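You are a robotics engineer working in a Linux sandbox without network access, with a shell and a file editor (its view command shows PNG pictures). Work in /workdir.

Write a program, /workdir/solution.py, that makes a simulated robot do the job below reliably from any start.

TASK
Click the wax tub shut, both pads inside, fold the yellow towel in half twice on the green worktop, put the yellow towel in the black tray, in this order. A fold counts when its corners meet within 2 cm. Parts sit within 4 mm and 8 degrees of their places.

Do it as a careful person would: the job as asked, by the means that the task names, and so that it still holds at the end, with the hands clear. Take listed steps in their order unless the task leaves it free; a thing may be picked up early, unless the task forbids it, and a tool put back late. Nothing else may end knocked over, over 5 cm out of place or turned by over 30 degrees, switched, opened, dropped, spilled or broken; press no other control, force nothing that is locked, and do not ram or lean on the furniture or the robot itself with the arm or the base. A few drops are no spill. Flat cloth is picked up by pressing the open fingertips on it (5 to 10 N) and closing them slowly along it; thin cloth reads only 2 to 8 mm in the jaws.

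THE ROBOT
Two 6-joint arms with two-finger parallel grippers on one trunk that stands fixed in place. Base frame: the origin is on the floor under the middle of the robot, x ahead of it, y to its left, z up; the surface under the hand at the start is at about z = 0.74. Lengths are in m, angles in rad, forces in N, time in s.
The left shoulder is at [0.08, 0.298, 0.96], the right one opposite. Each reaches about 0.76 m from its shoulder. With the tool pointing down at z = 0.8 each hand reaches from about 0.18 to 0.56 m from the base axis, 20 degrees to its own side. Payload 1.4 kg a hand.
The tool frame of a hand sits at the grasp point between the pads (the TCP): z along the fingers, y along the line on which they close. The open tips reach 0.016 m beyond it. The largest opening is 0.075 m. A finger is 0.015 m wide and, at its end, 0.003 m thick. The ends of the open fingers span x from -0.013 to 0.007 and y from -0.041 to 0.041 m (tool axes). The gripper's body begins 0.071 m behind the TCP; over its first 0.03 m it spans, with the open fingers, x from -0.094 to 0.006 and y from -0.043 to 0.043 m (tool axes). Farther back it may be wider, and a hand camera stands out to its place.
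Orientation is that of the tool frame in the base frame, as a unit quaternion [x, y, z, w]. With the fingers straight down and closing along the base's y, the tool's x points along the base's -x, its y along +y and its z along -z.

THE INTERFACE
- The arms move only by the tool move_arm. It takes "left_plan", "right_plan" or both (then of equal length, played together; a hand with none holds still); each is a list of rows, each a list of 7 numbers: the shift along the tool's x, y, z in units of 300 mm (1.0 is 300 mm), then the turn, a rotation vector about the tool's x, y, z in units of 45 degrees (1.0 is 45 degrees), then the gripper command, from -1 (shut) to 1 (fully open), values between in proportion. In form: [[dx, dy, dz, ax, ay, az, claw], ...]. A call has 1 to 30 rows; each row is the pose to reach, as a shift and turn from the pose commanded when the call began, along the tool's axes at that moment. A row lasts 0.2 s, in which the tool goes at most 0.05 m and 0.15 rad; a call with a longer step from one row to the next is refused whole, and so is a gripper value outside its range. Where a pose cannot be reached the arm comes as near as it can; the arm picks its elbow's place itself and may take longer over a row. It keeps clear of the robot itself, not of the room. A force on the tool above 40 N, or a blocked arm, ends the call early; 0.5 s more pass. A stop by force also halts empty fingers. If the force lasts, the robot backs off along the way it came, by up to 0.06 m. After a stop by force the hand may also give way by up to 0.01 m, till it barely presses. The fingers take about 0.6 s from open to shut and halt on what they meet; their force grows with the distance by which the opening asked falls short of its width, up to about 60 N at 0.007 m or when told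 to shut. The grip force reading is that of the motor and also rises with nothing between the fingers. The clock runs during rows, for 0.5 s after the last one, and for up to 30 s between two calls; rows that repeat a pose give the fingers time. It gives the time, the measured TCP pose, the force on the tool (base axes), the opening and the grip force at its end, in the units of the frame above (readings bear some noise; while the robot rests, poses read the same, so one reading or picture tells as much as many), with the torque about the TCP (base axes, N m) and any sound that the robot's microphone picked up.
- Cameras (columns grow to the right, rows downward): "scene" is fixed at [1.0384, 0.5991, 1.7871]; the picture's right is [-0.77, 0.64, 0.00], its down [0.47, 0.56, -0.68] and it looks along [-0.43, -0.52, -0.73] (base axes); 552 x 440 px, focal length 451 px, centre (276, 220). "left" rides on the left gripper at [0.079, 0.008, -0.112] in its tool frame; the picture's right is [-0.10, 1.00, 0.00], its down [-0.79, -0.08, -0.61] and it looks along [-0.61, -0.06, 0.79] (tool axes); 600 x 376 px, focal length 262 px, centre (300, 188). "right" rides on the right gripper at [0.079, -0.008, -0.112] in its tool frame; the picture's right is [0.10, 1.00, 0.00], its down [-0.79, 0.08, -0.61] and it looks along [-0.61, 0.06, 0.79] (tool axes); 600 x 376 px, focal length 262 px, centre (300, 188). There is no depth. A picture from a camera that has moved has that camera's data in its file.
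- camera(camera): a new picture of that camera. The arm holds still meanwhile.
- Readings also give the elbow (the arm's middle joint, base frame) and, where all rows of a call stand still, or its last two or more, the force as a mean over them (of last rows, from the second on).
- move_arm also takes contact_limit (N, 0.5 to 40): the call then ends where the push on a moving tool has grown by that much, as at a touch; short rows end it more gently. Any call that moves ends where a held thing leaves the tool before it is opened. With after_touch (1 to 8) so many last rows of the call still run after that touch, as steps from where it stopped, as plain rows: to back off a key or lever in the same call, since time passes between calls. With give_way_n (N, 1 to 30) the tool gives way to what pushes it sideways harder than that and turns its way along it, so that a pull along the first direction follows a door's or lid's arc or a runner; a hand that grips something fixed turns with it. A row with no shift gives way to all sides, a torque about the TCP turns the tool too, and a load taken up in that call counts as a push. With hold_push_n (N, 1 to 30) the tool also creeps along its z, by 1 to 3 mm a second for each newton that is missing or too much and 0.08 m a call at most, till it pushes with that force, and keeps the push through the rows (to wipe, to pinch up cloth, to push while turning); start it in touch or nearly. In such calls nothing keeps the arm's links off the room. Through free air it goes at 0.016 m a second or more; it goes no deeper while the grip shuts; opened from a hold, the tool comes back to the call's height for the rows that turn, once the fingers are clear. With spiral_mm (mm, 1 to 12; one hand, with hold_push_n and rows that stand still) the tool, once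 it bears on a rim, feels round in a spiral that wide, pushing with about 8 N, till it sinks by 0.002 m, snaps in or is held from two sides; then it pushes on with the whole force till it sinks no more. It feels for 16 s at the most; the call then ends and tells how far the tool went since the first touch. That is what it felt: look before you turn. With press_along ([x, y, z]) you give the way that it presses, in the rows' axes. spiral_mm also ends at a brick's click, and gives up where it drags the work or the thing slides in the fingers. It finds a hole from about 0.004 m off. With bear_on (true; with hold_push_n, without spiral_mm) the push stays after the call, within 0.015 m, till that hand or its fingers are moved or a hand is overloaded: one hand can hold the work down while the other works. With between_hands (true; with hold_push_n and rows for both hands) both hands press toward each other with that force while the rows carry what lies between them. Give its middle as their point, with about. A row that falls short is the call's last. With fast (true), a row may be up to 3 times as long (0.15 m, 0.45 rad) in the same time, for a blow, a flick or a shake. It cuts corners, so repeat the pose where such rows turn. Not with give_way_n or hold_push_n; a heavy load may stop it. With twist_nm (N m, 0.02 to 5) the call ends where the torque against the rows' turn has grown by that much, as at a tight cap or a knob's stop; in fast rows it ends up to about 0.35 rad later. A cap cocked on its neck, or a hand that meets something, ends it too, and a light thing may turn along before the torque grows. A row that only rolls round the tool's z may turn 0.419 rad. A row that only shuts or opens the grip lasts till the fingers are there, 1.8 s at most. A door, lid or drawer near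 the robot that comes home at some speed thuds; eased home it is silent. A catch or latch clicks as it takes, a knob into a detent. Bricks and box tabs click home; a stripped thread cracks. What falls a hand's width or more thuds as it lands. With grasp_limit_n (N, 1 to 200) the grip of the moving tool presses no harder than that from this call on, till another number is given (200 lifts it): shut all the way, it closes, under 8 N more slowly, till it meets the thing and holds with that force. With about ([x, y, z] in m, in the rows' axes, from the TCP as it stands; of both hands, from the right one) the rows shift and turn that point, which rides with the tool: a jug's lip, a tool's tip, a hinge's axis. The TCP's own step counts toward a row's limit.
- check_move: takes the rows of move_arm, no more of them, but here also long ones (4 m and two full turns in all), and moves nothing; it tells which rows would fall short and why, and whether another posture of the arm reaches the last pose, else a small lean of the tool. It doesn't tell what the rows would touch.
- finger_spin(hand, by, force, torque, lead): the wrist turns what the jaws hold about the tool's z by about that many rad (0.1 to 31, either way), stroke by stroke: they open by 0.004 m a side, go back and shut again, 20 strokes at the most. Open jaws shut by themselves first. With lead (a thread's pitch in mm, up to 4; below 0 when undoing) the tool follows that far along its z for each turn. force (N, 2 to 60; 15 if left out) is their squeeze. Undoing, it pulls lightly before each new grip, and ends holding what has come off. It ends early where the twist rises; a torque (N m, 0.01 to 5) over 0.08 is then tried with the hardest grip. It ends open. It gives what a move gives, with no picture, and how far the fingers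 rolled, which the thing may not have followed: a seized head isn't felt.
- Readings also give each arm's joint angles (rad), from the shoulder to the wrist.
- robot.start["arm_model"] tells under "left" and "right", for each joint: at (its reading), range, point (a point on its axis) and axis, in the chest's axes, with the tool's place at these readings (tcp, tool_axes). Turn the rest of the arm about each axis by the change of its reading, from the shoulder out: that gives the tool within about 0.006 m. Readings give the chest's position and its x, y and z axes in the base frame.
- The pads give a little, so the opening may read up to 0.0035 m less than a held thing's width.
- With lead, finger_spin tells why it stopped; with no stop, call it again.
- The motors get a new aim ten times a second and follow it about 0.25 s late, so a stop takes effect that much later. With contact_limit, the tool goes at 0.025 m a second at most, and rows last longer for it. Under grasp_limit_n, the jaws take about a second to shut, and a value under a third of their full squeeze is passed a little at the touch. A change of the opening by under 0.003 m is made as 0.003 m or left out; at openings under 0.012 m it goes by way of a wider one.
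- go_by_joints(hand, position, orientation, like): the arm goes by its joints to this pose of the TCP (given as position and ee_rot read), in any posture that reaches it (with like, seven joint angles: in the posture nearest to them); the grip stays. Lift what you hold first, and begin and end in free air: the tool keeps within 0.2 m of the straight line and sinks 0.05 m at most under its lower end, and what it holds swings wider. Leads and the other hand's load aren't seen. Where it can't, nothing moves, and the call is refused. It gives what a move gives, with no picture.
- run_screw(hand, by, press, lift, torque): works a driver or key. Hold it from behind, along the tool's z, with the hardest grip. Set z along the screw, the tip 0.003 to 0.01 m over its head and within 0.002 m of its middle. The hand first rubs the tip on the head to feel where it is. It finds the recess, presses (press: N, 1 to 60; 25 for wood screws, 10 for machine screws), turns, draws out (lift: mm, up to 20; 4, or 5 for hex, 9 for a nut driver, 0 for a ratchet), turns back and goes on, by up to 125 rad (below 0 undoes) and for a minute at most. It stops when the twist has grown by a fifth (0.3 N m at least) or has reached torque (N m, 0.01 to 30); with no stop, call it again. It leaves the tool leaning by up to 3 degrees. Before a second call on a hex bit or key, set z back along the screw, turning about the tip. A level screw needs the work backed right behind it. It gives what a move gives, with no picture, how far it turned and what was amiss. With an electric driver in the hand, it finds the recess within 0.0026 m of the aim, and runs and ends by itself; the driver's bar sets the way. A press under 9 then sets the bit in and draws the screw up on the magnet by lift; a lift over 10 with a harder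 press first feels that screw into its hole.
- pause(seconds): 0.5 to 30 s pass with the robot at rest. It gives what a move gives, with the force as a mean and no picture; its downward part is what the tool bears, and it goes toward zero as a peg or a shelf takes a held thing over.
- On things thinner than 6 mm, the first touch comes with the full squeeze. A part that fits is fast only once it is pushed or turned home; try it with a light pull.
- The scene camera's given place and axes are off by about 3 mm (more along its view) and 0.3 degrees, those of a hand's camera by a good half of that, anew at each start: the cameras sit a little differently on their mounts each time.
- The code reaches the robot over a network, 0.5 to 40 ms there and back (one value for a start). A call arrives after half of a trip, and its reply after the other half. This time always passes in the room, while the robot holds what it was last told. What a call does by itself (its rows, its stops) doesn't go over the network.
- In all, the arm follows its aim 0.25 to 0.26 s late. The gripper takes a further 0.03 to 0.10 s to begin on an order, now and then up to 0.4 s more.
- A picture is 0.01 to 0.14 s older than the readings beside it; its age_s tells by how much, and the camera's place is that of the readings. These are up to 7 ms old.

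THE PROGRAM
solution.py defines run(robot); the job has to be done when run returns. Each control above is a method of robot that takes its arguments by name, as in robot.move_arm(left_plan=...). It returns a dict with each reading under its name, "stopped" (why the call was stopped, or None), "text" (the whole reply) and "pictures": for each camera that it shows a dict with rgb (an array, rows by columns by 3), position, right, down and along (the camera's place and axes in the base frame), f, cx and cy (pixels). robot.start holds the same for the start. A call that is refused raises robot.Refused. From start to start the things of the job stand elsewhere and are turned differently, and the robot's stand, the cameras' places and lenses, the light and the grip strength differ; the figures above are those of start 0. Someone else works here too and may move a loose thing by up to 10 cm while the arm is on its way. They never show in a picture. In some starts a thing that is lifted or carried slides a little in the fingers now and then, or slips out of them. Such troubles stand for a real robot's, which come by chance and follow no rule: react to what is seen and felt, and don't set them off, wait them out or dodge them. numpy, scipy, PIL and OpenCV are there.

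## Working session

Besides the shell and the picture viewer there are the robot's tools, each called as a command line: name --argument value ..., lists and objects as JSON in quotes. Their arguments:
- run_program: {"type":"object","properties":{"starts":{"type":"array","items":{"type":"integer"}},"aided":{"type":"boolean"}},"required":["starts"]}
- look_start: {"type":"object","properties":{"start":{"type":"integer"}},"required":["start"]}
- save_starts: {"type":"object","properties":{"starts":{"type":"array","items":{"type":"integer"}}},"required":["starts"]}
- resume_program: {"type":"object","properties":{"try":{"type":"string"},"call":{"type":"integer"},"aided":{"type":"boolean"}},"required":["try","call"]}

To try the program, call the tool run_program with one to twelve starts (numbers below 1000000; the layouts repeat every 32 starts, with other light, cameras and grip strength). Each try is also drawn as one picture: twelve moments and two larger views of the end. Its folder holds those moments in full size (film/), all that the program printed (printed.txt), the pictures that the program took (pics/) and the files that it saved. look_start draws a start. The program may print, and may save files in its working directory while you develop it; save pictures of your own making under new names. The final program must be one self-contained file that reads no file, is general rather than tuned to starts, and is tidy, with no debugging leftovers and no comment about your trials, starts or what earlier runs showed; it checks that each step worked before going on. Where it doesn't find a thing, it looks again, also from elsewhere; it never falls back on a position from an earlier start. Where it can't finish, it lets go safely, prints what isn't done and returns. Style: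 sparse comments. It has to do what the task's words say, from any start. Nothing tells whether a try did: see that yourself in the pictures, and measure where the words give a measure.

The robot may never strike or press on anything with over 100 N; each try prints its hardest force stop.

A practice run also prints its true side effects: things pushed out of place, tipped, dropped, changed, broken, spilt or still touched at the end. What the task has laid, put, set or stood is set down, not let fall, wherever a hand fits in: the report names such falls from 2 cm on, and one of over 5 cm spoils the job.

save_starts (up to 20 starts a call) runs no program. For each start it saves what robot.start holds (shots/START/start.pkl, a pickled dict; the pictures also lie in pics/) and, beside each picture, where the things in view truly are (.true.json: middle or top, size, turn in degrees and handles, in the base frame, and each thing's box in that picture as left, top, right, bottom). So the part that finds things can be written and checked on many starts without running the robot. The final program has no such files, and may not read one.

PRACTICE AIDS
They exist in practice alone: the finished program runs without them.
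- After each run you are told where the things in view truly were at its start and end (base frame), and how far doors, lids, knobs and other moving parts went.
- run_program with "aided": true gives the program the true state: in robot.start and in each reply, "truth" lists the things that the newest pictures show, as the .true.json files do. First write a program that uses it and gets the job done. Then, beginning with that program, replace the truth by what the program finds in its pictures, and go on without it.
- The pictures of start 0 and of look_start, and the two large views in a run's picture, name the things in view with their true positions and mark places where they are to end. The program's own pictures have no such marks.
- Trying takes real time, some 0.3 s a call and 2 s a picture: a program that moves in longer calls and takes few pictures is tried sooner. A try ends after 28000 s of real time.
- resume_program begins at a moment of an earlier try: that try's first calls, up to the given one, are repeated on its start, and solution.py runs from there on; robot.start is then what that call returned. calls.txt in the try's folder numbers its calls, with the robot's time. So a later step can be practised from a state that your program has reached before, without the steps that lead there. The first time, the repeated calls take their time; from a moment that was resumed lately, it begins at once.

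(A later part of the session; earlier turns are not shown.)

```bash
cd /workdir && ls && wc -l src/* && cat src/d_towel.py
```

```text
__pycache__
dev
mk.sh
pics
runs
shots
solution.py
src
start0
  322 src/a_core.py
  403 src/b_vision.py
  314 src/c_tub.py
  319 src/d_towel.py
   27 src/e_survey.py
   22 src/f_main.py
   18 src/g_final.py
 1425 total


class Hold:
    """A hand's hold on an edge of the cloth; inward leads from that edge across the cloth."""

    def __init__(self, arm, edge, inward, yaw, bite, tilt=0.0):
        self.arm, self.edge, self.inward, self.yaw = arm, edge, inward, yaw
        self.opening, self.tilt, self.pitch = bite + 0.006, tilt, 0.0
        self.grip, self.target, self.radius = None, None, None

    def facing(self, tilt):
        return rot(np.cross(way(self.yaw), UP) * self.pitch) @ facing(self.yaw, tilt, heading(self.inward))

    def pose(self, p):
        toward = heading(self.inward) if self.inward[0] > 0.7 else self.arm.bearing(p)
        return p, self.arm.leaning(p, self.facing(self.tilt), toward)

    def suit(self, places):
        """Leans the hand forward, for the whole of the hold, till it gets to these places at their tilts."""
        for self.pitch in np.radians(np.arange(0, 25, 4)):
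            if all(self.arm.bend(p, self.facing(tilt)) > 0.8 for p, tilt in places):
                break

    def over(self, height):
        """The pose with the outer fingertip so high above the worktop, just outside the edge."""
        jaws = self.inward * np.cos(self.tilt) + UP * np.sin(self.tilt)
        return self.pose(at(self.edge - self.inward * 0.006, TABLE + height) + jaws * self.opening / 2)

    def arc(self, half, degrees):
        """A pose on the arc round the place where the fold is to lie."""
        angle = np.radians(degrees)
        hinge = at(self.target - self.inward * half, TABLE)
        return self.pose(hinge + self.radius * (self.inward * np.cos(angle) + UP * np.sin(angle)))


class Towel:
    """Both hands fold the near edge onto the far one; the right folds the strip and draws it into the tray."""

    def __init__(self, rig):
        self.rig = rig
        self.size = None
        self.holds = []
        self.tries = 0

    def find(self, layers):
        """The towel's corners, if it lies flat in so many layers."""
        def corners_in(view):
            corners = towel_corners(view, TABLE + 0.004 * layers)
            if corners is None:
                return None
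            sides = np.linalg.norm(corners - np.roll(corners, -1, 0), axis=1)
            size = sides[1:].mean() if layers == 1 else self.size
            expected = size / np.array([1 + (layers > 2), 1 + (layers > 1)] * 2)
            debug('find', mm(corners[:, :2]).tolist(), mm(sides - expected))
            tw(self.rig)
            if size > 0.2 and np.all(np.abs(sides - expected - 0.004 * layers) < 0.032 + 0.002 * layers):
                self.size = size
                return corners

        return self.rig.seek(corners_in, "towel, flat and square,")

    def approach(self, holds, locate):
        """Comes down over the edges; locate(hold, view) tells where a hand's edge really is."""
        rig = self.rig
        for height in (0.08, 0.045, 0.045, 0.045):
            rig.move({h.arm: [h.over(height)] for h in holds}, opening=holds[0].opening, hold=2)
            shifts = []
            for hold in holds:
                edge = locate(hold, rig.look(hold.arm))
                debug('approach', hold.arm.name, mm(hold.edge), edge is not None and mm(edge))
                if edge is None or norm(edge[:2] - hold.edge[:2]) > 0.04:
                    raise Again("the towel isn't where it was seen")
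                shifts.append(norm(edge[:2] - hold.edge[:2]))
                hold.edge = edge
            if height < 0.05 and max(shifts) < 0.009:
                return
        raise Again("the towel's edge can't be made out")

    def pinch(self, holds, layers):
        """Sets one finger on the cloth and the other on the worktop beside it, presses, shuts them slowly and lifts."""
        rig, arms, height = self.rig, [hold.arm for hold in holds], 0.016 + 0.004 * layers
        rig.move({h.arm: [h.over(height)] for h in holds}, step=0.012)
        rig.settle({h.arm: h.over(height)[0] for h in holds}, across=0.0015, height=0.005)
        rig.move({h.arm: [h.over(-0.002)] for h in holds}, step=0.005)
        if any(arm.p[2] > TABLE + 0.025 for arm in arms):
            raise Again("a finger has landed on something")
        self.holds = holds
        for hold in holds:
            hold.grip = hold.arm.p
        for _ in range(4):
            rig.play({arm: [(rig.bearing_on(arm, -7 * UP), arm.opening)] * 2 for arm in arms})
            show(rig, 'pressed', arms)
            # The jaws take no step under 3 mm without opening first.
            plans, steps = {}, min(16 if holds[0].tilt else 8, int(min(arm.opening for arm in arms) / 0.0033))
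            for hold, arm in zip(holds, arms):
                # A tilted hand has to sink as it shuts, to keep its outer finger down.
                sink = np.linalg.pinv(arm.fk(arm.q)[2]) @ np.r_[-UP * np.sin(hold.tilt) * arm.opening / 2, 0, 0, 0]
                plans[arm] = [(arm.sent + sink * t, arm.opening * (1 - t)) for t in np.arange(1, steps + 1) / steps]
            if not rig.play(plans, grasp_limit_n=200) or any(arm.width < 0.012 for arm in arms):
                break
            for arm in arms:
                arm.opening = arm.width
        rig.grip(arms, 0.0, rows=1)
        show(rig, 'shut', arms)
        self.carry({arm: [(at(arm.p, TABLE + 0.04), arm.R)] for arm in arms}, step=0.012)
        shots(rig, 'lift', arms, False)
        least = {1: 0.0018, 2: 0.005, 4: 0.0096}[layers] * (1 if self.tries < 3 else 0.8)
        if any(arm.width < least for arm in arms):
            raise Again("the jaws hold too few layers")

    def carry(self, paths, step=0.02, hold=1):
        """Moves with the cloth in hand."""
        for _ in range(3):
            stop = self.rig.move(paths, step=step, hold=hold)
            if any(arm.width < 0.0012 for arm in paths):
                raise Again("the towel has slipped")
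            if not stop:
                return
            paths = {arm: path[-1:] for arm, path in paths.items()}
        raise Again("the hand is held up")

    def let_go(self):
        """Lowers what the hands hold, opens them and lifts them clear."""
        rig, holds, self.holds = self.rig, self.holds, []
        if holds:
            rig.move({h.arm: [h.pose(at(h.arm.p, TABLE + 0.02))] for h in holds}, step=0.012, contact_limit=12)
            rig.grip([h.arm for h in holds], holds[0].opening, rows=2)
            rig.move({h.arm: [h.pose(at(h.arm.p, TABLE + 0.1))] for h in holds})

    def corner(self, arm, guess, normals):
        """A corner that lies on the worktop and its edges' normals, as the scene camera or else the hand sees them."""
        for camera in (None, arm):
            found = find_corner(self.rig.look(camera).towel_border(guess[2]), guess, normals, 0.12, 0.05)
            debug('corner', 'hand' if camera else 'scene', arm.name, found and mm(found[0]))
            if found:
                return found
        raise Again("a far corner can't be seen")

    def overhang(self, hold, layers):
        """How far the held edge would lie beyond the opposite one, reckoned from where the fold is; None if that is hidden."""
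        probe = hold.target + way(hold.yaw) * 0.04
        for camera in (hold.arm, None):
            view, half = self.rig.look(camera), 0.07 if camera or layers > 1 else 0.15
            far = rounded_edge(view, probe, hold.inward, 0.0025 * layers, half, 0.02)
            fold = rounded_edge(view, probe - hold.inward * self.size / 2, -hold.inward, 0.01 * layers - 0.003, half, 0.04)
            if far is not None and fold is not None:
                debug('overhang', hold.arm.name, [round(1000 * (self.size - 2 * (far - fold) @ hold.inward)), 'h' if camera else 's'], 'radius', mm(hold.radius))
                return self.size - 2 * (far - fold) @ hold.inward
        return None

    def lay(self, holds, layers, low, high):
        """Lays the held edge on the opposite one, and lays it anew till its overhang is between low and high."""
        half, angles, aim = self.size / 2, (90, 65, 42, 22, 7 + 2 * layers), 0.7 * low + 0.3 * high
        for tries_left in range(3, -1, -1):
            self.carry({h.arm: [h.arc(half, angle) for angle in angles] for h in holds})
            overs = [self.overhang(hold, layers) for hold in holds]
            show(self.rig, 'laid', [h.arm for h in holds])
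            tw(self.rig, 'laid')
            if not tries_left or all(over is None or low < over <= high for over in overs):
                return
            # A fold rolls on when it is pulled, but goes back only when it is lifted.
            too_far = any(over and over > high for over in overs)
            back = (25, 45, 75, 100, 65) if too_far else (25,)
            self.carry({h.arm: [h.arc(half, angle) for angle in back] for h in holds}, step=0.025, hold=0)
            for hold, over in zip(holds, overs):
                if over and over > high:
                    hold.radius -= np.clip(0.45 * (over - aim), 0.006, 0.016)
                elif over and over <= low:
                    hold.radius += np.clip(0.7 * (aim - over), 0.005, 0.016)
            angles, low = angles[-3:], min(low, -0.003)

    def first_fold(self):
        rig, inset = self.rig, 0.015
        tray = rig.seek(find_tray, "tray")
        corners = self.find(1)
        scene, half = rig.look(), self.size / 2
        ahead, left = towel_axes(corners)
        holds = [Hold(arm, corner - left * arm.side * inset, ahead, heading(-left * arm.side), 0.03)
                 for arm, corner in zip(rig.arms, corners)]

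        def near_corner(hold, view):
            side = left * hold.arm.side
            found = find_corner(view.towel_border(), hold.edge + side * inset, [-ahead, side], 0.1)
            return found and found[0] - side * inset

        self.approach(holds, near_corner)
        self.pinch(holds, 1)
        # The far edge is drawn within reach, as far as leaves the fold on the worktop and room beside tray and tub.
        far = max(0.49, worktop_edge(scene) + 0.028 + half * (1 + abs(left[0])))
        middle, apart = (holds[0].edge + holds[1].edge) / 2, (holds[0].grip - holds[1].grip) @ left + 0.004
        miss = ((holds[0].grip + holds[1].grip) / 2 - middle) @ left
        middle = middle + ahead * (max(far - 0.25, 0.228 + half * abs(left[0])) - middle[0])
        shifts = [max(0.052 - beside(tray, middle + ahead * 0.17 - left * half), 0.0)]
        shifts += [(foot - middle) @ left - half - 0.05 for foot in find_round(scene, "tub")]
        debug('shifts', mm(shifts))
        middle = middle + left * np.clip(min(shifts), -0.02, 0.04)
        self.carry({h.arm: [h.pose(at(middle + left * h.arm.side * apart / 2, TABLE + 0.17))] for h in holds})
        for hold in holds:
            hold.target, hold.radius = at(hold.arm.p + ahead * 0.25, CLOTH), 0.1395 + 0.0055 * hold.arm.side
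        self.carry({h.arm: [h.arc(half, 90)] for h in holds})
        ends = [self.corner(h.arm, h.target + left * h.arm.side * inset, [ahead, left * h.arm.side])[0] for h in holds]
        tw(rig, 'far')
        left = unit(ends[0] - ends[1])
        # The top layer's right corner is to fall a little short: inside the second fold it gains on the outer one.
        middle = (ends[0] + ends[1]) / 2 + left * (0.004 + miss)
        for hold in holds:
            hold.target = middle + left * hold.arm.side * apart / 2
            hold.inward, hold.yaw = np.cross(left, UP), heading(-left * hold.arm.side)
        self.lay(holds, 1, -0.006, 0.009)
        self.holds = []
        rig.grip(rig.arms, 0.035, rows=2)
        # The open fingers comb the rolled-up edge flat.
        rig.move({h.arm: [h.pose(at(h.arm.p + h.inward * 0.045, TABLE + 0.027))] for h in holds}, step=0.012)
        rig.move({h.arm: [h.pose(at(h.arm.p - h.inward * 0.04, TABLE + 0.1))] for h in holds})
        shots(rig, 'FOLD1', None, False)

    def take_side(self, hold, back, layers, tray):
        """Takes hold of the right edge, so far back from its far corner."""
        rig, left, ahead = self.rig, hold.inward, way(hold.yaw)
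        room = beside(tray, hold.edge)
        debug('room', mm(room))
        if room < 0.028:
            p, R = hold.pose(at(hold.edge + left * 0.08, TABLE + 0.0025 * layers - 0.005))
            rig.slide(hold.arm, p, R, left * (0.045 - min(room, 0.028)), 0.05)
            raise Again("the towel lies too close to the tray")

        def locate(hold, view):
            top = TABLE + 0.0055 * layers
            rim = edge_line(view.towel_border(top), at(hold.edge + ahead * back + left * 0.08, top), ahead)
            edge = edge_line(view.towel_border(TABLE + 0.003 * layers), hold.edge, -left, 0.05)
            return edge and edge[0] + ahead * ((rim[0] - edge[0]) @ ahead - back if rim else 0)

        self.approach([hold], locate)
        self.pinch([hold], layers)

    def second_fold(self):
        rig, arm, half = self.rig, self.rig.right, self.size / 2
        tray, back = rig.seek(find_tray, "tray"), half / 2 - 0.007
        corners = self.find(2)
        ahead, left = towel_axes(corners)
        hold = Hold(arm, corners[2] - ahead * back, left, heading(ahead), 0.048, 0.13)
        crease = rounded_edge(rig.look(), corners[1] + left * 0.05, -ahead, 0.007, 0.045, 0.025)
        # The left edge is drawn within reach, as far as leaves the fold clear of the tray.
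        target = corners[3] - ahead * back - left * 0.02
        while norm((target - arm.base)[:2]) > 0.42 and beside(tray, target) > half + 0.075:
            target = target - left * 0.005
        top, lean = at(target - left * 0.255, TABLE + 0.16), -0.2
        hold.suit([(hold.edge, hold.tilt), (top, 0), (top + left * 0.09, 0), (target - left * 0.04 + UP * 0.02, lean)])
        debug('pitch', np.degrees(hold.pitch))
        self.take_side(hold, back, 2, tray)
        if crease is not None:
            # The two layers' edges needn't be flush; the crease tells where they end on average.
            back += np.clip(half - (hold.grip - crease) @ ahead - back, -0.012, 0.012) / 2
        debug('back', mm(back))
        hold.tilt, hold.target, hold.radius = 0.0, target, 0.137 + 0.01 * hold.pitch
        rise = at(max(hold.edge, top, key=lambda p: p @ left), TABLE + 0.12)
        self.carry({arm: [hold.pose(rise), hold.pose(top), hold.arc(half, 100)]})
        corner, normals = self.corner(arm, at(target + ahead * back, TABLE + 0.008), [left, ahead])
        tw(rig, 'far')
        left = unit(left + normals[0])
        ahead = np.cross(left, UP)
        far = rounded_edge(rig.look(), corner - left * 0.05, ahead, 0.003, 0.045, 0.025)
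        back += 0.003 if far is None else (corner - far) @ ahead - 0.001
        debug('back', mm(back))
        hold.target, hold.inward, hold.yaw, hold.tilt = corner - ahead * back, left, heading(ahead), lean
        self.lay([hold], 2, 0.0, 0.021)
        debug('lean', np.degrees(np.arcsin(arm.R[:, 2] @ hold.inward)))
        self.holds = []
        rig.grip([arm], 0.055, rows=2)
        rig.move({arm: [hold.pose(arm.p + left * 0.01 + UP * 0.03), hold.pose(at(arm.p - left * 0.02, TABLE + 0.12))]}, step=0.015)
        shots(rig, 'FOLD2', [arm], True)

    def stow(self):
        """Takes the stack by its fold; the free edges trail over the tray's rim, so that none of them turns under."""
        rig, arm, nearer = self.rig, self.rig.right, 0.028
        tray = rig.seek(find_tray, "tray")
        corners = self.find(4)
        ahead, left = towel_axes(corners)
        hold = Hold(arm, (corners[1] + corners[2]) / 2 - ahead * nearer, left, heading(ahead), 0.068, 0.2)

        def way_in(middle, turn):
            return [middle - way(turn) * 0.022 + way(turn + np.pi / 2) * across + UP * height for across, height in
                    ((0.125, 0.074), (0.05, 0.074), (-0.005, 0.07), (-0.028, 0.058), (-0.042, 0.035))]

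        hold.suit([(p, hold.tilt) for p in [hold.edge] + way_in(*tray)])
        self.take_side(hold, self.size / 4 + nearer, 4, tray)
        self.carry({arm: [hold.pose(at(hold.edge + left * 0.01, TABLE + 0.062))]}, step=0.012)
        for part in (slice(0, 3), slice(3, 5)):
            tray = find_tray(rig.look()) or tray
            hold.yaw, hold.inward = tray[1], way(tray[1] + np.pi / 2)
            self.carry({arm: [hold.pose(p) for p in way_in(*tray)[part]]}, step=0.015)
            shots(rig, 'mid' if part.start else 'over', [arm], False)
        for _ in range(2):
            view = rig.look()
            tray = find_tray(view) or tray
            trailing = towel_extent(view, tray)[1, 1]
            debug('trailing', mm(trailing))
            if not 0.112 < trailing < 0.2 or beside(tray, arm.p) < 0.05 - TRAY:
                break
            self.carry({arm: [hold.pose(arm.p - hold.inward * min(trailing - 0.1, 0.03))]}, step=0.012)
        self.holds = []
        rig.grip([arm], 0.04, rows=4)
        rig.move({arm: [hold.pose(at(arm.p, TABLE + 0.14))]}, step=0.015)
        shots(rig, 'STOWED', [arm], True)
        tray = rig.seek(find_tray, "tray")
        debug('stowed', mm(towel_extent(rig.look(), tray)).tolist())
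        if np.abs(towel_extent(rig.look(), tray)).max() > TRAY / 2 - 0.007:
            raise Trouble("the towel doesn't lie inside the tray")

    def do(self, step):
        why = ""
        for self.tries in range(1, 7):
            try:
                return step()
            except Again as again:
                why = str(again)
                debug('AGAIN', again)
                self.let_go()
        raise Trouble(why)
```

```bash
cd /workdir && cat dev/x_stow.py dev/final.py mk.sh dev/d2.py dev/rs.py; cat dev/variants.txt; cat src/f_main.py src/g_final.py
```

```text
def run(robot):
    rig, path = restore_any(robot)
    Q = open('/workdir/dev/queue.txt').read().strip().split('\n')
    open('/workdir/dev/queue.txt', 'w').write('\n'.join(Q[1:]))
    P.update(eval('dict(%s)' % Q[0])); debug('VARIANT', path.split('/')[-2], Q[0])
    towel = Towel(rig); towel.size = pickle.load(open(path, 'rb'))['state']['size']
    try:
        towel.do(towel.stow)
    finally:
        save()
import re, sys
parts = ['a_core', 'b_vision', 'c_tub', 'd_towel', 'e_survey', 'g_final']
text = ''.join(open(f'/workdir/src/{p}.py').read() for p in parts)
lines = [l for l in text.split('\n') if not re.match(r'\s*(debug|show|shots|tw)\(', l)]
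text = re.sub(r'\n{4,}', '\n\n\n', '\n'.join(lines))
open(sys.argv[1] if len(sys.argv) > 1 else '/workdir/solution.py', 'w').write(text)
#!/bin/sh
cd /workdir; cat src/a_core.py src/b_vision.py dev/dbg.py "$@" > solution.py; python3 -m py_compile solution.py; date
import sys,glob,re
import numpy as np
np.set_printoptions(precision=1,suppress=True,linewidth=200)
num=lambda s: np.array(s.split(),float)
out=[]
names='a ya b yb m1 tip exB exC eyB eyC m2 | sxB sxC syB syC mS pitch'.split()
for d in sorted(sum([glob.glob('/workdir/runs/%s_*'%a) for a in sys.argv[1].split(',')],[])):
    T=open(d+'/debug.txt').read()
    if 'TOWEL STOWED' not in T: print(d,'incomplete'); continue
    t1=T[T.find('MARK first'):T.find('MARK second')]; t2=T[T.find('MARK second'):T.find('MARK stow')]
    g=lambda tag,t: np.array(eval(re.findall(r'TOWEL %s (\[\[.*\]\])'%tag,t)[-1]),float)[:,:2]
    F1=g('FOLD1',t1); l=F1[3]-F1[2]; l/=np.linalg.norm(l); ax=np.array([[l[1],-l[0]],l])
    def c(kind,arm,t,true,ax):
        m=re.findall(r'corner %s %s \[(.*?)\]'%(kind,arm),t)
        return (num(m[-1])[:2]-true)@ax.T if m else [np.nan]*2
    o=[*(F1[0]-F1[3])@ax.T,*(F1[1]-F1[2])@ax.T,max(np.linalg.norm(F1[0]-F1[3]),np.linalg.norm(F1[1]-F1[2]))]
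    F=g('FOLD2',t2); co=np.array(eval(re.findall(r'find (\[\[.*\]\])',T)[-1])); l=co[0]+co[3]-co[1]-co[2]; l/=np.linalg.norm(l); ax=np.array([[l[1],-l[0]],l])
    tip=num(re.findall(r'laid . r tip \[(.*?)\]',t2)[-1])[:2]
    mx=lambda X: max(np.linalg.norm(p-q) for p in X for q in X)
    e=(F-F[3])@ax.T; S=g('STOWED',T); s=S-S[3]
    o+=[((tip-F[3])@ax.T)[0],e[1,0],e[2,0],e[1,1],e[2,1],mx(F),s[1,0],s[2,0],s[1,1],s[2,1],mx(S),float(re.findall(r'pitch (\S+)',t2)[-1])]
    out.append(o); print(d.split('/')[-1][9:].rjust(4),' '.join('%3.0f'%x for x in o),' '.join(re.findall(r'overhang right \[(\S+),',t2)),'AGAIN'*('AGAIN' in T[T.find('MARK first'):]))
out=np.array(out); print('    ',' '.join('%3s'%n for n in names if n!='|')); print('    ',' '.join('%3.0f'%x for x in np.nanmean(out,0))); print('    ',' '.join('%3.1f'%x for x in np.nanstd(out,0)))
import sys,glob,re,numpy as np
for d in sorted(sum([glob.glob('/workdir/runs/%s*'%a) for a in sys.argv[1].split(',')],[])):
    t=open(d+'/debug.txt').read(); v=re.findall(r'VARIANT (.*)',t)[-1]
    t=t[max(t.find('MARK stow'),0):]
    g=lambda tag: np.array(eval(re.findall(r'TOWEL %s (\[\[.*\]\])'%tag,t)[-1]),float)[:,:2]
    if 'TOWEL STOWED' not in t: print(d,'incomplete',re.findall('AGAIN.*',t)); continue
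    co=np.array(eval(re.findall(r'find (\[\[.*\]\])',t)[0])); l=co[0]+co[3]-co[1]-co[2]; l/=np.linalg.norm(l); ax=np.array([[l[1],-l[0]],l])
    F=np.array(eval(re.findall(r'TOWEL  (\[\[.*\]\])',t)[0]),float)[:,:2]; f=(F-F[3])@ax.T
    s=''
    for tag in ('over','STOWED'):
        S=g(tag); s+=' '+tag[0]+' '+' '.join('%s(%2.0f,%3.0f)'%(n,*x) for n,x in zip('ABC',S-S[3]-f))
    print(d.split('/')[-1].replace('start',''),s,'w'+re.findall(r' w (\S+)',re.findall(r'lift \|.*',t)[-1])[0],'AGAIN'*('AGAIN' in t),v[13:70])
{'all': {'notub': 1}}


def run(robot):
    robot = Counted(robot)
    rig = Rig(robot)
    P.update(variant(robot))
    tub, towel = Tub(rig), Towel(rig)
    left = ["shutting the tub on both pads", "the first fold", "the second fold", "laying the towel in the tray"]
    try:
        views = survey(rig)
        if not P.get('notub'): tub.close(views)
        left.pop(0)
        for step in (towel.first_fold, towel.second_fold, towel.stow):
            mark(rig, step.__name__, size=towel.size)
            towel.do(step)
            left.pop(0)
    except (Trouble, Again, robot.Refused) as trouble:
        print(f"Not done: {', '.join(left)} ({trouble}).")
        for release in (tub.set_down if tub.carried else towel.let_go, lambda: rig.park(rig.arms, OPEN)):
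            with suppress(Trouble, Again, robot.Refused):
                release()
    save()


def run(robot):
    rig = Rig(robot)
    tub, towel = Tub(rig), Towel(rig)
    steps = [("shutting the tub on both pads", lambda: tub.close(survey(rig))),
             ("the first fold", lambda: towel.do(towel.first_fold)),
             ("the second fold", lambda: towel.do(towel.second_fold)),
             ("laying the towel in the tray", lambda: towel.do(towel.stow))]
    try:
        while steps:
            steps[0][1]()
            steps.pop(0)
    except (Trouble, Again, robot.Refused) as trouble:
        print(f"Not done: {', '.join(name for name, _ in steps)} ({trouble}).")
        for release in (tub.set_down if tub.carried else towel.let_go, lambda: rig.park(rig.arms, OPEN)):
            with suppress(Trouble, Again, robot.Refused):
                release()
```

```bash
cd /workdir && cat src/a_core.py dev/dbg.py
```

```text
"""Put two wax pads in their tub, click its lid shut, fold the towel twice and lay it in the tray."""
from contextlib import suppress
from itertools import product

import cv2
import numpy as np
from scipy.optimize import least_squares
from scipy.spatial.transform import Rotation

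TABLE = 0.74
CLOTH = TABLE + 0.004
UP = np.array([0.0, 0.0, 1.0])
OPEN = 0.075
TIP = np.array([0.002, 0.0, 0.016])
JOINTS = [0, 1, 3, 4, 5, 6]
# Per joint: the lag that friction causes, the play in the gears (rad) and the stiffness (N m / rad).
LAG = np.array([0.006, 0.022, 0.015, 0.011, 0.007, 0.009])
PLAY = np.array([0.0033, 0.0017, 0.0004, 0.0008, 0.0016, 0.0019])
STIFF = np.array([80.0, 80.0, 80.0, 40.0, 10.0, 10.0])
CARRY = TABLE + 0.105
RIM = 0.064
TRAY, TRAY_RIM = 0.26, 0.04
GRIP_HEIGHT = {"pad": 0.007, "lid": 0.0045}
SQUEEZE = {"pad": 25, "lid": 45}
# Round things as cylinders: radius, bottom, top.
SHAPES = {
    "pad": [(0.0225, 0.001, 0.016)],
    "lid": [(0.030, 0.0, 0.015)],
    "tub": [(0.027, 0.0, 0.064), (0.029, 0.049, 0.051)],
    "mouth": [(0.0247, RIM, RIM)],
}
KINDS = ("pad", "lid", "tub")


class Trouble(Exception):
    """The job can't be finished."""


    """A step failed and is worth another try."""


def rot(v):
    return Rotation.from_rotvec(v).as_matrix()


def rotvec(R):
    return Rotation.from_matrix(R).as_rotvec()


def norm(v):
    return float(np.linalg.norm(v))


def unit(v):
    return np.asarray(v, float) / max(norm(v), 1e-9)


def at(p, z):
    return np.array([p[0], p[1], z], float)


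def heading(v):
    return float(np.arctan2(v[1], v[0]))


def way(angle):
    return np.array([np.cos(angle), np.sin(angle), 0.0])


def facing(yaw, tilt=0.0, toward=None):
    """Fingers down, the camera looking along yaw; the fingers lean by tilt toward a heading."""
    lean = np.cross(way(yaw if toward is None else toward), UP)
    return rot(lean * tilt) @ rot(UP * yaw) @ np.diag([-1.0, 1.0, -1.0])


class Arm:
    """Kinematics of one arm; offsets and shift take the motors' readings to the hand's true pose."""

    def __init__(self, name, start):
        model = start["arm_model"][name]
        chest = np.array(start["chest position"])
        self.name = name
        self.side = 1 if name == "left" else -1
        self.zero = np.array(model["at"])[JOINTS]
        self.low, self.high = np.array(model["range"])[JOINTS].T
        self.low[2] = 0.38
        self.points = np.array(model["point"])[JOINTS] + chest
        self.axes = np.array([unit(model["axis"][j]) for j in JOINTS])
        self.tcp = np.array(model["tcp"]) + chest
        self.frame = Rotation.from_matrix(np.array(model["tool_axes"]).T).as_matrix()
        self.base = at(self.points[0], 0)
        self.offsets, self.shift = np.zeros(6), np.zeros(3)
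        self.opening = OPEN
        self.q = self.zero
        self.update(start)
        self.sent = self.motor

    def update(self, reply):
        q = np.array(reply[self.name + "_joint angles"])[JOINTS]
        p, _, J = self.chain(q)
        self.motor = q + np.linalg.pinv(J[:3]) @ (reply[self.name + "_position"] - p)
        self.q = np.clip(self.q, self.motor - PLAY, self.motor + PLAY)
        self.width = reply[self.name + "_grip_width"]
        self.force = np.array(reply.get(self.name + "_mean force", reply[self.name + "_contact_force"]))

    @property
    def p(self):
        return self.fk(self.q)[0]

    @property
    def R(self):
        return self.fk(self.q)[1]

    def chain(self, q):
        """The TCP's pose as the robot reckons it, and its Jacobian."""
        R, t = np.eye(3), np.zeros(3)
        points, axes = np.zeros((6, 3)), np.zeros((6, 3))
        for i, turn in enumerate(rot(self.axes * (q - self.zero)[:, None])):
            points[i], axes[i] = R @ self.points[i] + t, R @ self.axes[i]
            t = t + R @ (self.points[i] - turn @ self.points[i])
            R = R @ turn
        p = R @ self.tcp + t
        return p, R @ self.frame, np.vstack([np.cross(axes, p - points).T, axes.T])

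    def fk(self, q):
        """The true pose of the point between the fingertips, and its Jacobian."""
        p, R, J = self.chain(q + self.offsets)
        J[:3] += np.cross(J[3:].T, R @ TIP).T
        return p + R @ TIP + self.shift, R, J

    def ik(self, p, R, q):
        weight = np.array([1, 1, 1, 0.3, 0.3, 0.3])
        for _ in range(40):
            now_p, now_R, J = self.fk(q)
            error = np.r_[p - now_p, rotvec(R @ now_R.T)] * weight
            if norm(error) < 2e-5:
                break
            J = J * weight[:, None]
            step = J.T @ np.linalg.solve(J @ J.T + 2e-5 * np.eye(6), error)
            q = np.clip(q + step * min(1, 0.3 / max(np.abs(step).max(), 1e-9)), self.low, self.high)
        return q, norm(error)

    def bend(self, p, R, margin=0.08):
        """The elbow's angle at a pose; 0 if the pose is out of reach."""
        q, error = self.ik(p, R, np.array([-self.bearing(p), 0.7, 1.4, 0.8, 1.57, 0.0]))
        return q[2] * (error < 3e-4 and np.all(q > self.low + margin) and np.all(q < self.high - margin))

    def leaning(self, p, R, toward):
        """Leans an orientation toward a heading till the arm gets to p without stretching."""
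        for tilt in np.radians(np.arange(0, 37, 4)):
            leant = rot(np.cross(way(toward), UP) * tilt) @ R
            if self.bend(p, leant) > 0.8:
                break
        return leant

    def lag(self, q):
        """How far each joint trails its command; the shoulder's friction grows with its load."""
        lag = LAG + PLAY
        lag[1] += 0.045 * (norm(self.chain(q)[0][:2] - self.base[:2]) - 0.4)
        return lag

    def bearing(self, p):
        return heading(np.asarray(p)[:2] - self.base[:2])


class Rig:
    """Moves the soft arms; commands lead each joint by its friction lag."""

    def __init__(self, robot):
        self.robot = robot
        self.left, self.right = Arm("left", robot.start), Arm("right", robot.start)
        self.arms = (self.left, self.right)
        self.scene_fix = np.zeros(6)
        self.reply = robot.start
        self.heard = ""

    def take(self, reply):
        self.reply = reply
        self.heard += reply["text"].lower()
        for arm in self.arms:
            arm.update(reply)

    def play(self, plans, **options):
        """plans: for each arm, rows of (joint angles, opening). Returns why it stopped early, if it did."""
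        rows = {arm: [(arm.sent, arm.opening)] for arm in plans}
        for i in range(len(next(iter(plans.values())))):
            now = {arm: np.clip(plan[i][0], arm.low + 0.01, arm.high - 0.01) for arm, plan in plans.items()}
            ends = [(arm.chain(rows[arm][-1][0]), arm.chain(q)) for arm, q in now.items()]
            parts = 1 + int(max(max(norm(a[0] - b[0]) / 0.045, norm(rotvec(a[1].T @ b[1])) / 0.14) for a, b in ends))
            for arm, q in now.items():
                rows[arm] += [(part, plans[arm][i][1]) for part in np.linspace(rows[arm][-1][0], q, parts + 1)[1:]]
        for first in range(1, len(next(iter(rows.values()))), 30):
            call = {}
            for arm in rows:
                p0, R0, _ = arm.chain(arm.sent)
                call[arm.name + "_plan"] = []
                for q, opening in rows[arm][first:first + 30]:
                    p, R, _ = arm.chain(q)
                    row = np.r_[R0.T @ (p - p0) / 0.3, rotvec(R0.T @ R) / (np.pi / 4), np.clip(2 * opening / OPEN - 1, -1, 1)]
                    call[arm.name + "_plan"].append(row.tolist())
            self.take(self.robot.move_arm(**call, **options))
            stop = self.reply["stopped"] or ("out of reach" if "out of reach" in self.reply["text"] else None)
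            for arm in rows:
                arm.sent, arm.opening = rows[arm][first:first + 30][-1]
            if stop:
                for arm in rows:
                    arm.sent, arm.opening = arm.motor, rows[arm][first][1]
                return stop
        return None

    def move(self, paths, step=0.03, hold=1, opening=None, **options):
        """paths: for each arm, the same number of (fingertip position, orientation) waypoints."""
        poses = {arm: [] for arm in paths}
        last = {arm: (arm.p, arm.R) for arm in paths}
        for i in range(len(next(iter(paths.values())))):
            turns = {arm: rotvec(last[arm][1].T @ paths[arm][i][1]) for arm in paths}
            parts = 1 + int(max(max(norm(paths[a][i][0] - last[a][0]) / step, norm(turns[a]) / min(0.13, 6 * step))
                                for a in paths))
            for arm in paths:
                p0, R0 = last[arm]
                for t in np.arange(1, parts + 1) / parts:
                    poses[arm].append((p0 + (paths[arm][i][0] - p0) * t, R0 @ rot(turns[arm] * t)))
                last[arm] = paths[arm][i]
        plans = {}
        for arm in paths:
            q, reached, lead, plan = arm.q, arm.q, np.zeros(6), []
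            for p, R in poses[arm]:
                q, error = arm.ik(p, R, q)
                if error > 0.02:
                    raise Again("a place is out of reach")
                moved = np.abs(q - reached) > 0.003
                lead = np.where(moved, np.sign(q - reached), lead)
                reached = np.where(moved, q, reached)
                plan.append((q + lead * arm.lag(q), arm.opening if opening is None else opening))
            plans[arm] = plan + plan[-1:] * hold
        return self.play(plans, **options)

    def creep(self, aims):
        """Eases the joints' commands over to these angles."""
        rows = 2 + int(max(np.max(np.abs(aim - arm.motor) - arm.lag(arm.q)) for arm, aim in aims.items()).clip(0) / 0.01)
        plans = {}
        for arm, aim in aims.items():
            taut = arm.motor + np.clip(aim - arm.motor, -0.7 * arm.lag(arm.q), 0.7 * arm.lag(arm.q))
            plans[arm] = [(q, arm.opening) for q in np.linspace(taut, aim, rows)]
        return self.play(plans)

    def settle(self, goals, across=0.001, height=0.002, tries=6):
        """Creeps up on fingertip positions: the shoulder sets the height, the wrist the rest; the elbow is too jerky."""
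        last = {arm: np.zeros(6) for arm in goals}
        for _ in range(tries):
            aims = {}
            for arm, goal in goals.items():
                p, _, J = arm.fk(arm.q)
                error, step = goal - p, np.zeros(6)
                if abs(error[2]) > height:
                    step[[1, 3, 4]] = np.linalg.lstsq(J[:3, [1, 3, 4]], error, rcond=0.02)[0]
                elif norm(error[:2]) > across:
                    step[3:5] = np.linalg.lstsq(J[:2, 3:5], error[:2], rcond=0.02)[0]
                step = np.clip(step, -0.08, 0.08) * (np.abs(step) > 0.002)
                if step.any():
                    fresh = arm.q + step + np.sign(step) * arm.lag(arm.q) * np.where(step * last[arm] < 0, 0.75, 0.9)
                    further = arm.sent + np.sign(step) * np.clip(np.abs(step), 0.0035, 0.012)
                    aims[arm] = np.where(step == 0, arm.motor, np.where(step * last[arm] > 0, further, fresh))
                last[arm] = step
            if not aims or self.creep(aims):
                break

    def allows(self, arm, poses):
        """Whether the arm gets to these poses, one after another, clear of the robot itself."""
        if not all(arm.bend(p, R) for p, R in poses):
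            return False
        if min(p[0] for p, _ in poses) > 0.3:
            return True
        p0, R0, _ = arm.chain(arm.sent)
        q, rows = arm.q, []
        for p, R in poses:
            q = arm.ik(p - [0.008, 0, 0], R, q)[0]
            p, R, _ = arm.chain(q)
            rows.append(np.r_[R0.T @ (p - p0) / 0.3, rotvec(R0.T @ R) / (np.pi / 4), 1].tolist())
        return "fall short" not in self.robot.check_move(**{arm.name + "_plan": rows})["text"]

    def bearing_on(self, arm, force):
        """Joint commands that make the fingertips push with this force where they stand."""
        give = arm.fk(arm.q)[2][:3].T @ force / STIFF
        return arm.motor + give + np.clip(give, -LAG, LAG)

    def grip(self, arms, opening, rows=3, **options):
        return self.play({arm: [(arm.motor, w) for w in np.linspace(arm.opening, opening, rows + 1)[1:]] + [(arm.motor, opening)]
                          for arm in arms}, **options)

    def park(self, arms, opening=None):
        """Takes the hands up and aside, out of the scene camera's way."""
        paths = {}
        for arm in arms:
            above = at(arm.p, max(arm.p[2], TABLE + 0.12))
            aside = np.array([0.29, arm.side * 0.38, 0.93])
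            if norm(arm.p - aside) > 0.03:
                paths[arm] = [(above, arm.leaning(above, arm.R, arm.bearing(above))), (aside, facing(0))]
        if paths:
            self.move(paths, step=0.04, opening=opening)

    def slide(self, arm, p, R, shift, opening):
        """Presses the fingertips on a thing and slides it along the worktop."""
        self.move({arm: [(p + shift / 2 + UP * 0.07, R), (p + UP * 0.03, R)]}, opening=opening)
        self.move({arm: [(p, R), (p + shift, R)]}, step=0.006)
        self.move({arm: [(p + shift + UP * 0.07, R)]})

    def look(self, arm=None):
        picture = self.robot.camera(camera=arm.name if arm else "scene")["pictures"]
        return View(picture[arm.name if arm else "scene"], arm, self.scene_fix)

    def seek(self, finder, name):
        """What finder makes of the scene camera's view or, failing that, of the hands' views from above."""
        for arm, y in ((None, 0), (None, 0), (self.right, -0.35), (self.right, -0.1), (self.left, 0.1)):
            self.park(self.arms)
            if arm:
                self.move({arm: [(np.array([0.28, y, 0.98]), facing(0))]}, step=0.04, hold=2)
            found = finder(self.look(arm))
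            if found is not None:
                return found
        raise Trouble(f"the {name} can't be found")


import pickle, time
np.set_printoptions(precision=4, suppress=True, linewidth=200)
LOG = []
RIG = []
def mm(v): return np.round(np.asarray(v) * 1000, 1)
def debug(*a):
    with open('debug.txt', 'a') as f: print('%6.1f' % (RIG[0].reply['clock'] if RIG else 0), *a, file=f)
_take, _look, _play = Rig.take, Rig.look, Rig.play
def take(self, reply):
    RIG[:] = [self]
    _take(self, reply)
    self.truth = reply.get('truth')
    LOG.append(('move', {k: v for k, v in reply.items() if k != 'pictures'}))
    if reply['stopped']: debug('STOP', reply['stopped'])
    extra = [l for l in reply['text'].split('\n') if not l.startswith(('left_', 'right_', 'clock', 'chest', 'left joints', 'right joints', 'stopped', 'stops so far'))]
    if extra: debug('TEXT', extra)
def play(self, plans, **o):
    q0 = {a.name: a.motor for a in plans}
    r = _play(self, plans, **o)
    LOG.append(('play', {a.name: dict(q0=q0[a.name], cmd=np.array([x[0] for x in p]), q=a.motor, force=a.force) for a, p in plans.items()}, r))
    return r
def look(self, arm=None):
    name = arm.name if arm else 'scene'
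    r = self.robot.camera(camera=name)
    self.truth = r.get('truth')
    v = View(r['pictures'][name], arm, self.scene_fix)
    LOG.append(('pic', name, r['pictures'][name], dict(p=v.p, R=v.R, hand=arm and (arm.p, arm.R, arm.width), fix=[(a.offsets, a.shift) for a in self.arms], scene_fix=self.scene_fix), r.get('truth'), self.reply['clock']))
    return v
Rig.take, Rig.look, Rig.play = take, look, play
def truth(rig, name):
    return [t for t in getattr(rig, 'truth', None) or [] if t['name'] == name]
def true_foot(rig, kind, near):
    T = truth(rig, {'pad': 'wax pad', 'tub': 'wax tub', 'lid': 'tub lid'}[kind])
    if not T: return ''
    t = min(T, key=lambda t: norm(np.array(t['centre']) - near))
    return 'TRUE %s tilt %s' % (mm([*t['centre'][:2], t['foot_top_z'][0]]), t['tilt'])
def show(rig, tag='', arms=None):
    s = tag
    for a in arms or rig.arms[:1]:
        s += ' | %s tip %s F %s w %.1f g %.0f' % (a.name[0], mm(a.p), a.force.round(1), a.width * 1000, rig.reply[a.name + '_grip_force'])
    debug(s)
def tw(rig, tag=''):
    t = truth(rig, 'yellow towel')
    if t:
        C = np.array(t[0]['own_corners']); debug('   TOWEL', tag, (C * 1000).round().astype(int).tolist(), t[0]['top_z'], t[0]['lies_open']); return C
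def save():
    pickle.dump(LOG, open('log.pkl', 'wb'))

LAYOUTS = [[0.304, 0.104, 0.693, -0.206], [0.344, 0.162, 0.754, -0.119], [0.322, 0.102, 0.712, -0.206], [0.281, -0.003, 0.699, -0.273], [0.281, 0.003, 0.673, -0.303], [0.25, 0.155, 0.652, -0.137], [0.381, 0.1, 0.781, -0.196], [0.272, 0.014, 0.674, -0.278], [0.32, 0.005, 0.708, -0.306], [0.3, 0.155, 0.704, -0.135], [0.315, 0.097, 0.684, -0.236], [0.306, 0.124, 0.7, -0.179], [0.289, 0.209, 0.671, -0.109], [0.38, 0.248, 0.725, -0.111], [0.256, 0.057, 0.663, -0.228], [0.287, -0.008, 0.699, -0.286], [0.258, 0.206, 0.635, -0.119], [0.351, 0.201, 0.728, -0.124], [0.271, 0.052, 0.661, -0.257], [0.394, 0.059, 0.796, -0.234], [0.264, 0.123, 0.653, -0.187], [0.256, 0.098, 0.659, -0.193], [0.233, 0.148, 0.631, -0.151], [0.313, 0.134, 0.731, -0.135], [0.25, 0.113, 0.647, -0.186], [0.319, 0.12, 0.715, -0.181], [0.254, 0.202, 0.652, -0.095], [0.297, -0.015, 0.724, -0.269], [0.223, 0.053, 0.649, -0.204], [0.27, 0.229, 0.666, -0.072], [0.264, 0.147, 0.664, -0.148], [0.361, 0.144, 0.757, -0.157]]
def which(robot):
    C = towel_corners(View(robot.start['pictures']['scene']))
    return int(np.argmin(np.linalg.norm(np.array(LAYOUTS) - np.r_[C[0, :2], C[2, :2]], axis=1)))
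class Counted:
    def __init__(self, robot, n=0): self.r, self.n, self.start, self.Refused = robot, n, robot.start, robot.Refused
    def __getattr__(self, name):
        def call(**k):
            self.n += name != 'check_move'
            return getattr(self.r, name)(**k)
        return call
def mark(rig, name, **state):
    robot, rig.robot = rig.robot, None
    pickle.dump(dict(n=robot.n, rig={k: v for k, v in rig.__dict__.items() if k not in ('left', 'right', 'arms')}, arms=[a.__dict__ for a in rig.arms], state=state), open('state_%s.pkl' % name, 'wb'))
    rig.robot = robot
    debug('MARK', name, robot.n)
def restore(robot, path):
    S = pickle.load(open(path, 'rb'))
    rig = Rig.__new__(Rig); rig.__dict__.update(S['rig'])
    rig.arms = rig.left, rig.right = Arm.__new__(Arm), Arm.__new__(Arm)
    for a, d in zip(rig.arms, S['arms']): a.__dict__.update(d)
    rig.robot = Counted(robot, S['n']); RIG[:] = [rig]
    return rig, S['state']
def shots(rig, tag, arms=None, scene=True):
    show(rig, tag, arms or rig.arms)
    for a in arms or rig.arms: rig.look(a)
    if scene: rig.look()
    return tw(rig, tag)
P = {}
def variant(robot=None, key=None):
    D = eval(open('/workdir/dev/variants.txt').read())
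    v = dict(D.get('all', {}), **D.get(which(robot) if key is None else key, {}))
    debug('VARIANT', v)
    return v
def restore_any(robot):
    import glob
    for path in sorted(glob.glob('/workdir/runs/*/state_*.pkl'))[::-1]:
        r = pickle.load(open(path, 'rb'))['rig']['reply']
        if abs(r['clock'] - robot.start['clock']) < 0.35 and norm(np.array(r['right_position']) - robot.start['right_position']) < 0.002:
            rig, state = restore(robot, path)
            debug('RESTORED', path)
            return rig, path
    raise RuntimeError('no state')
```

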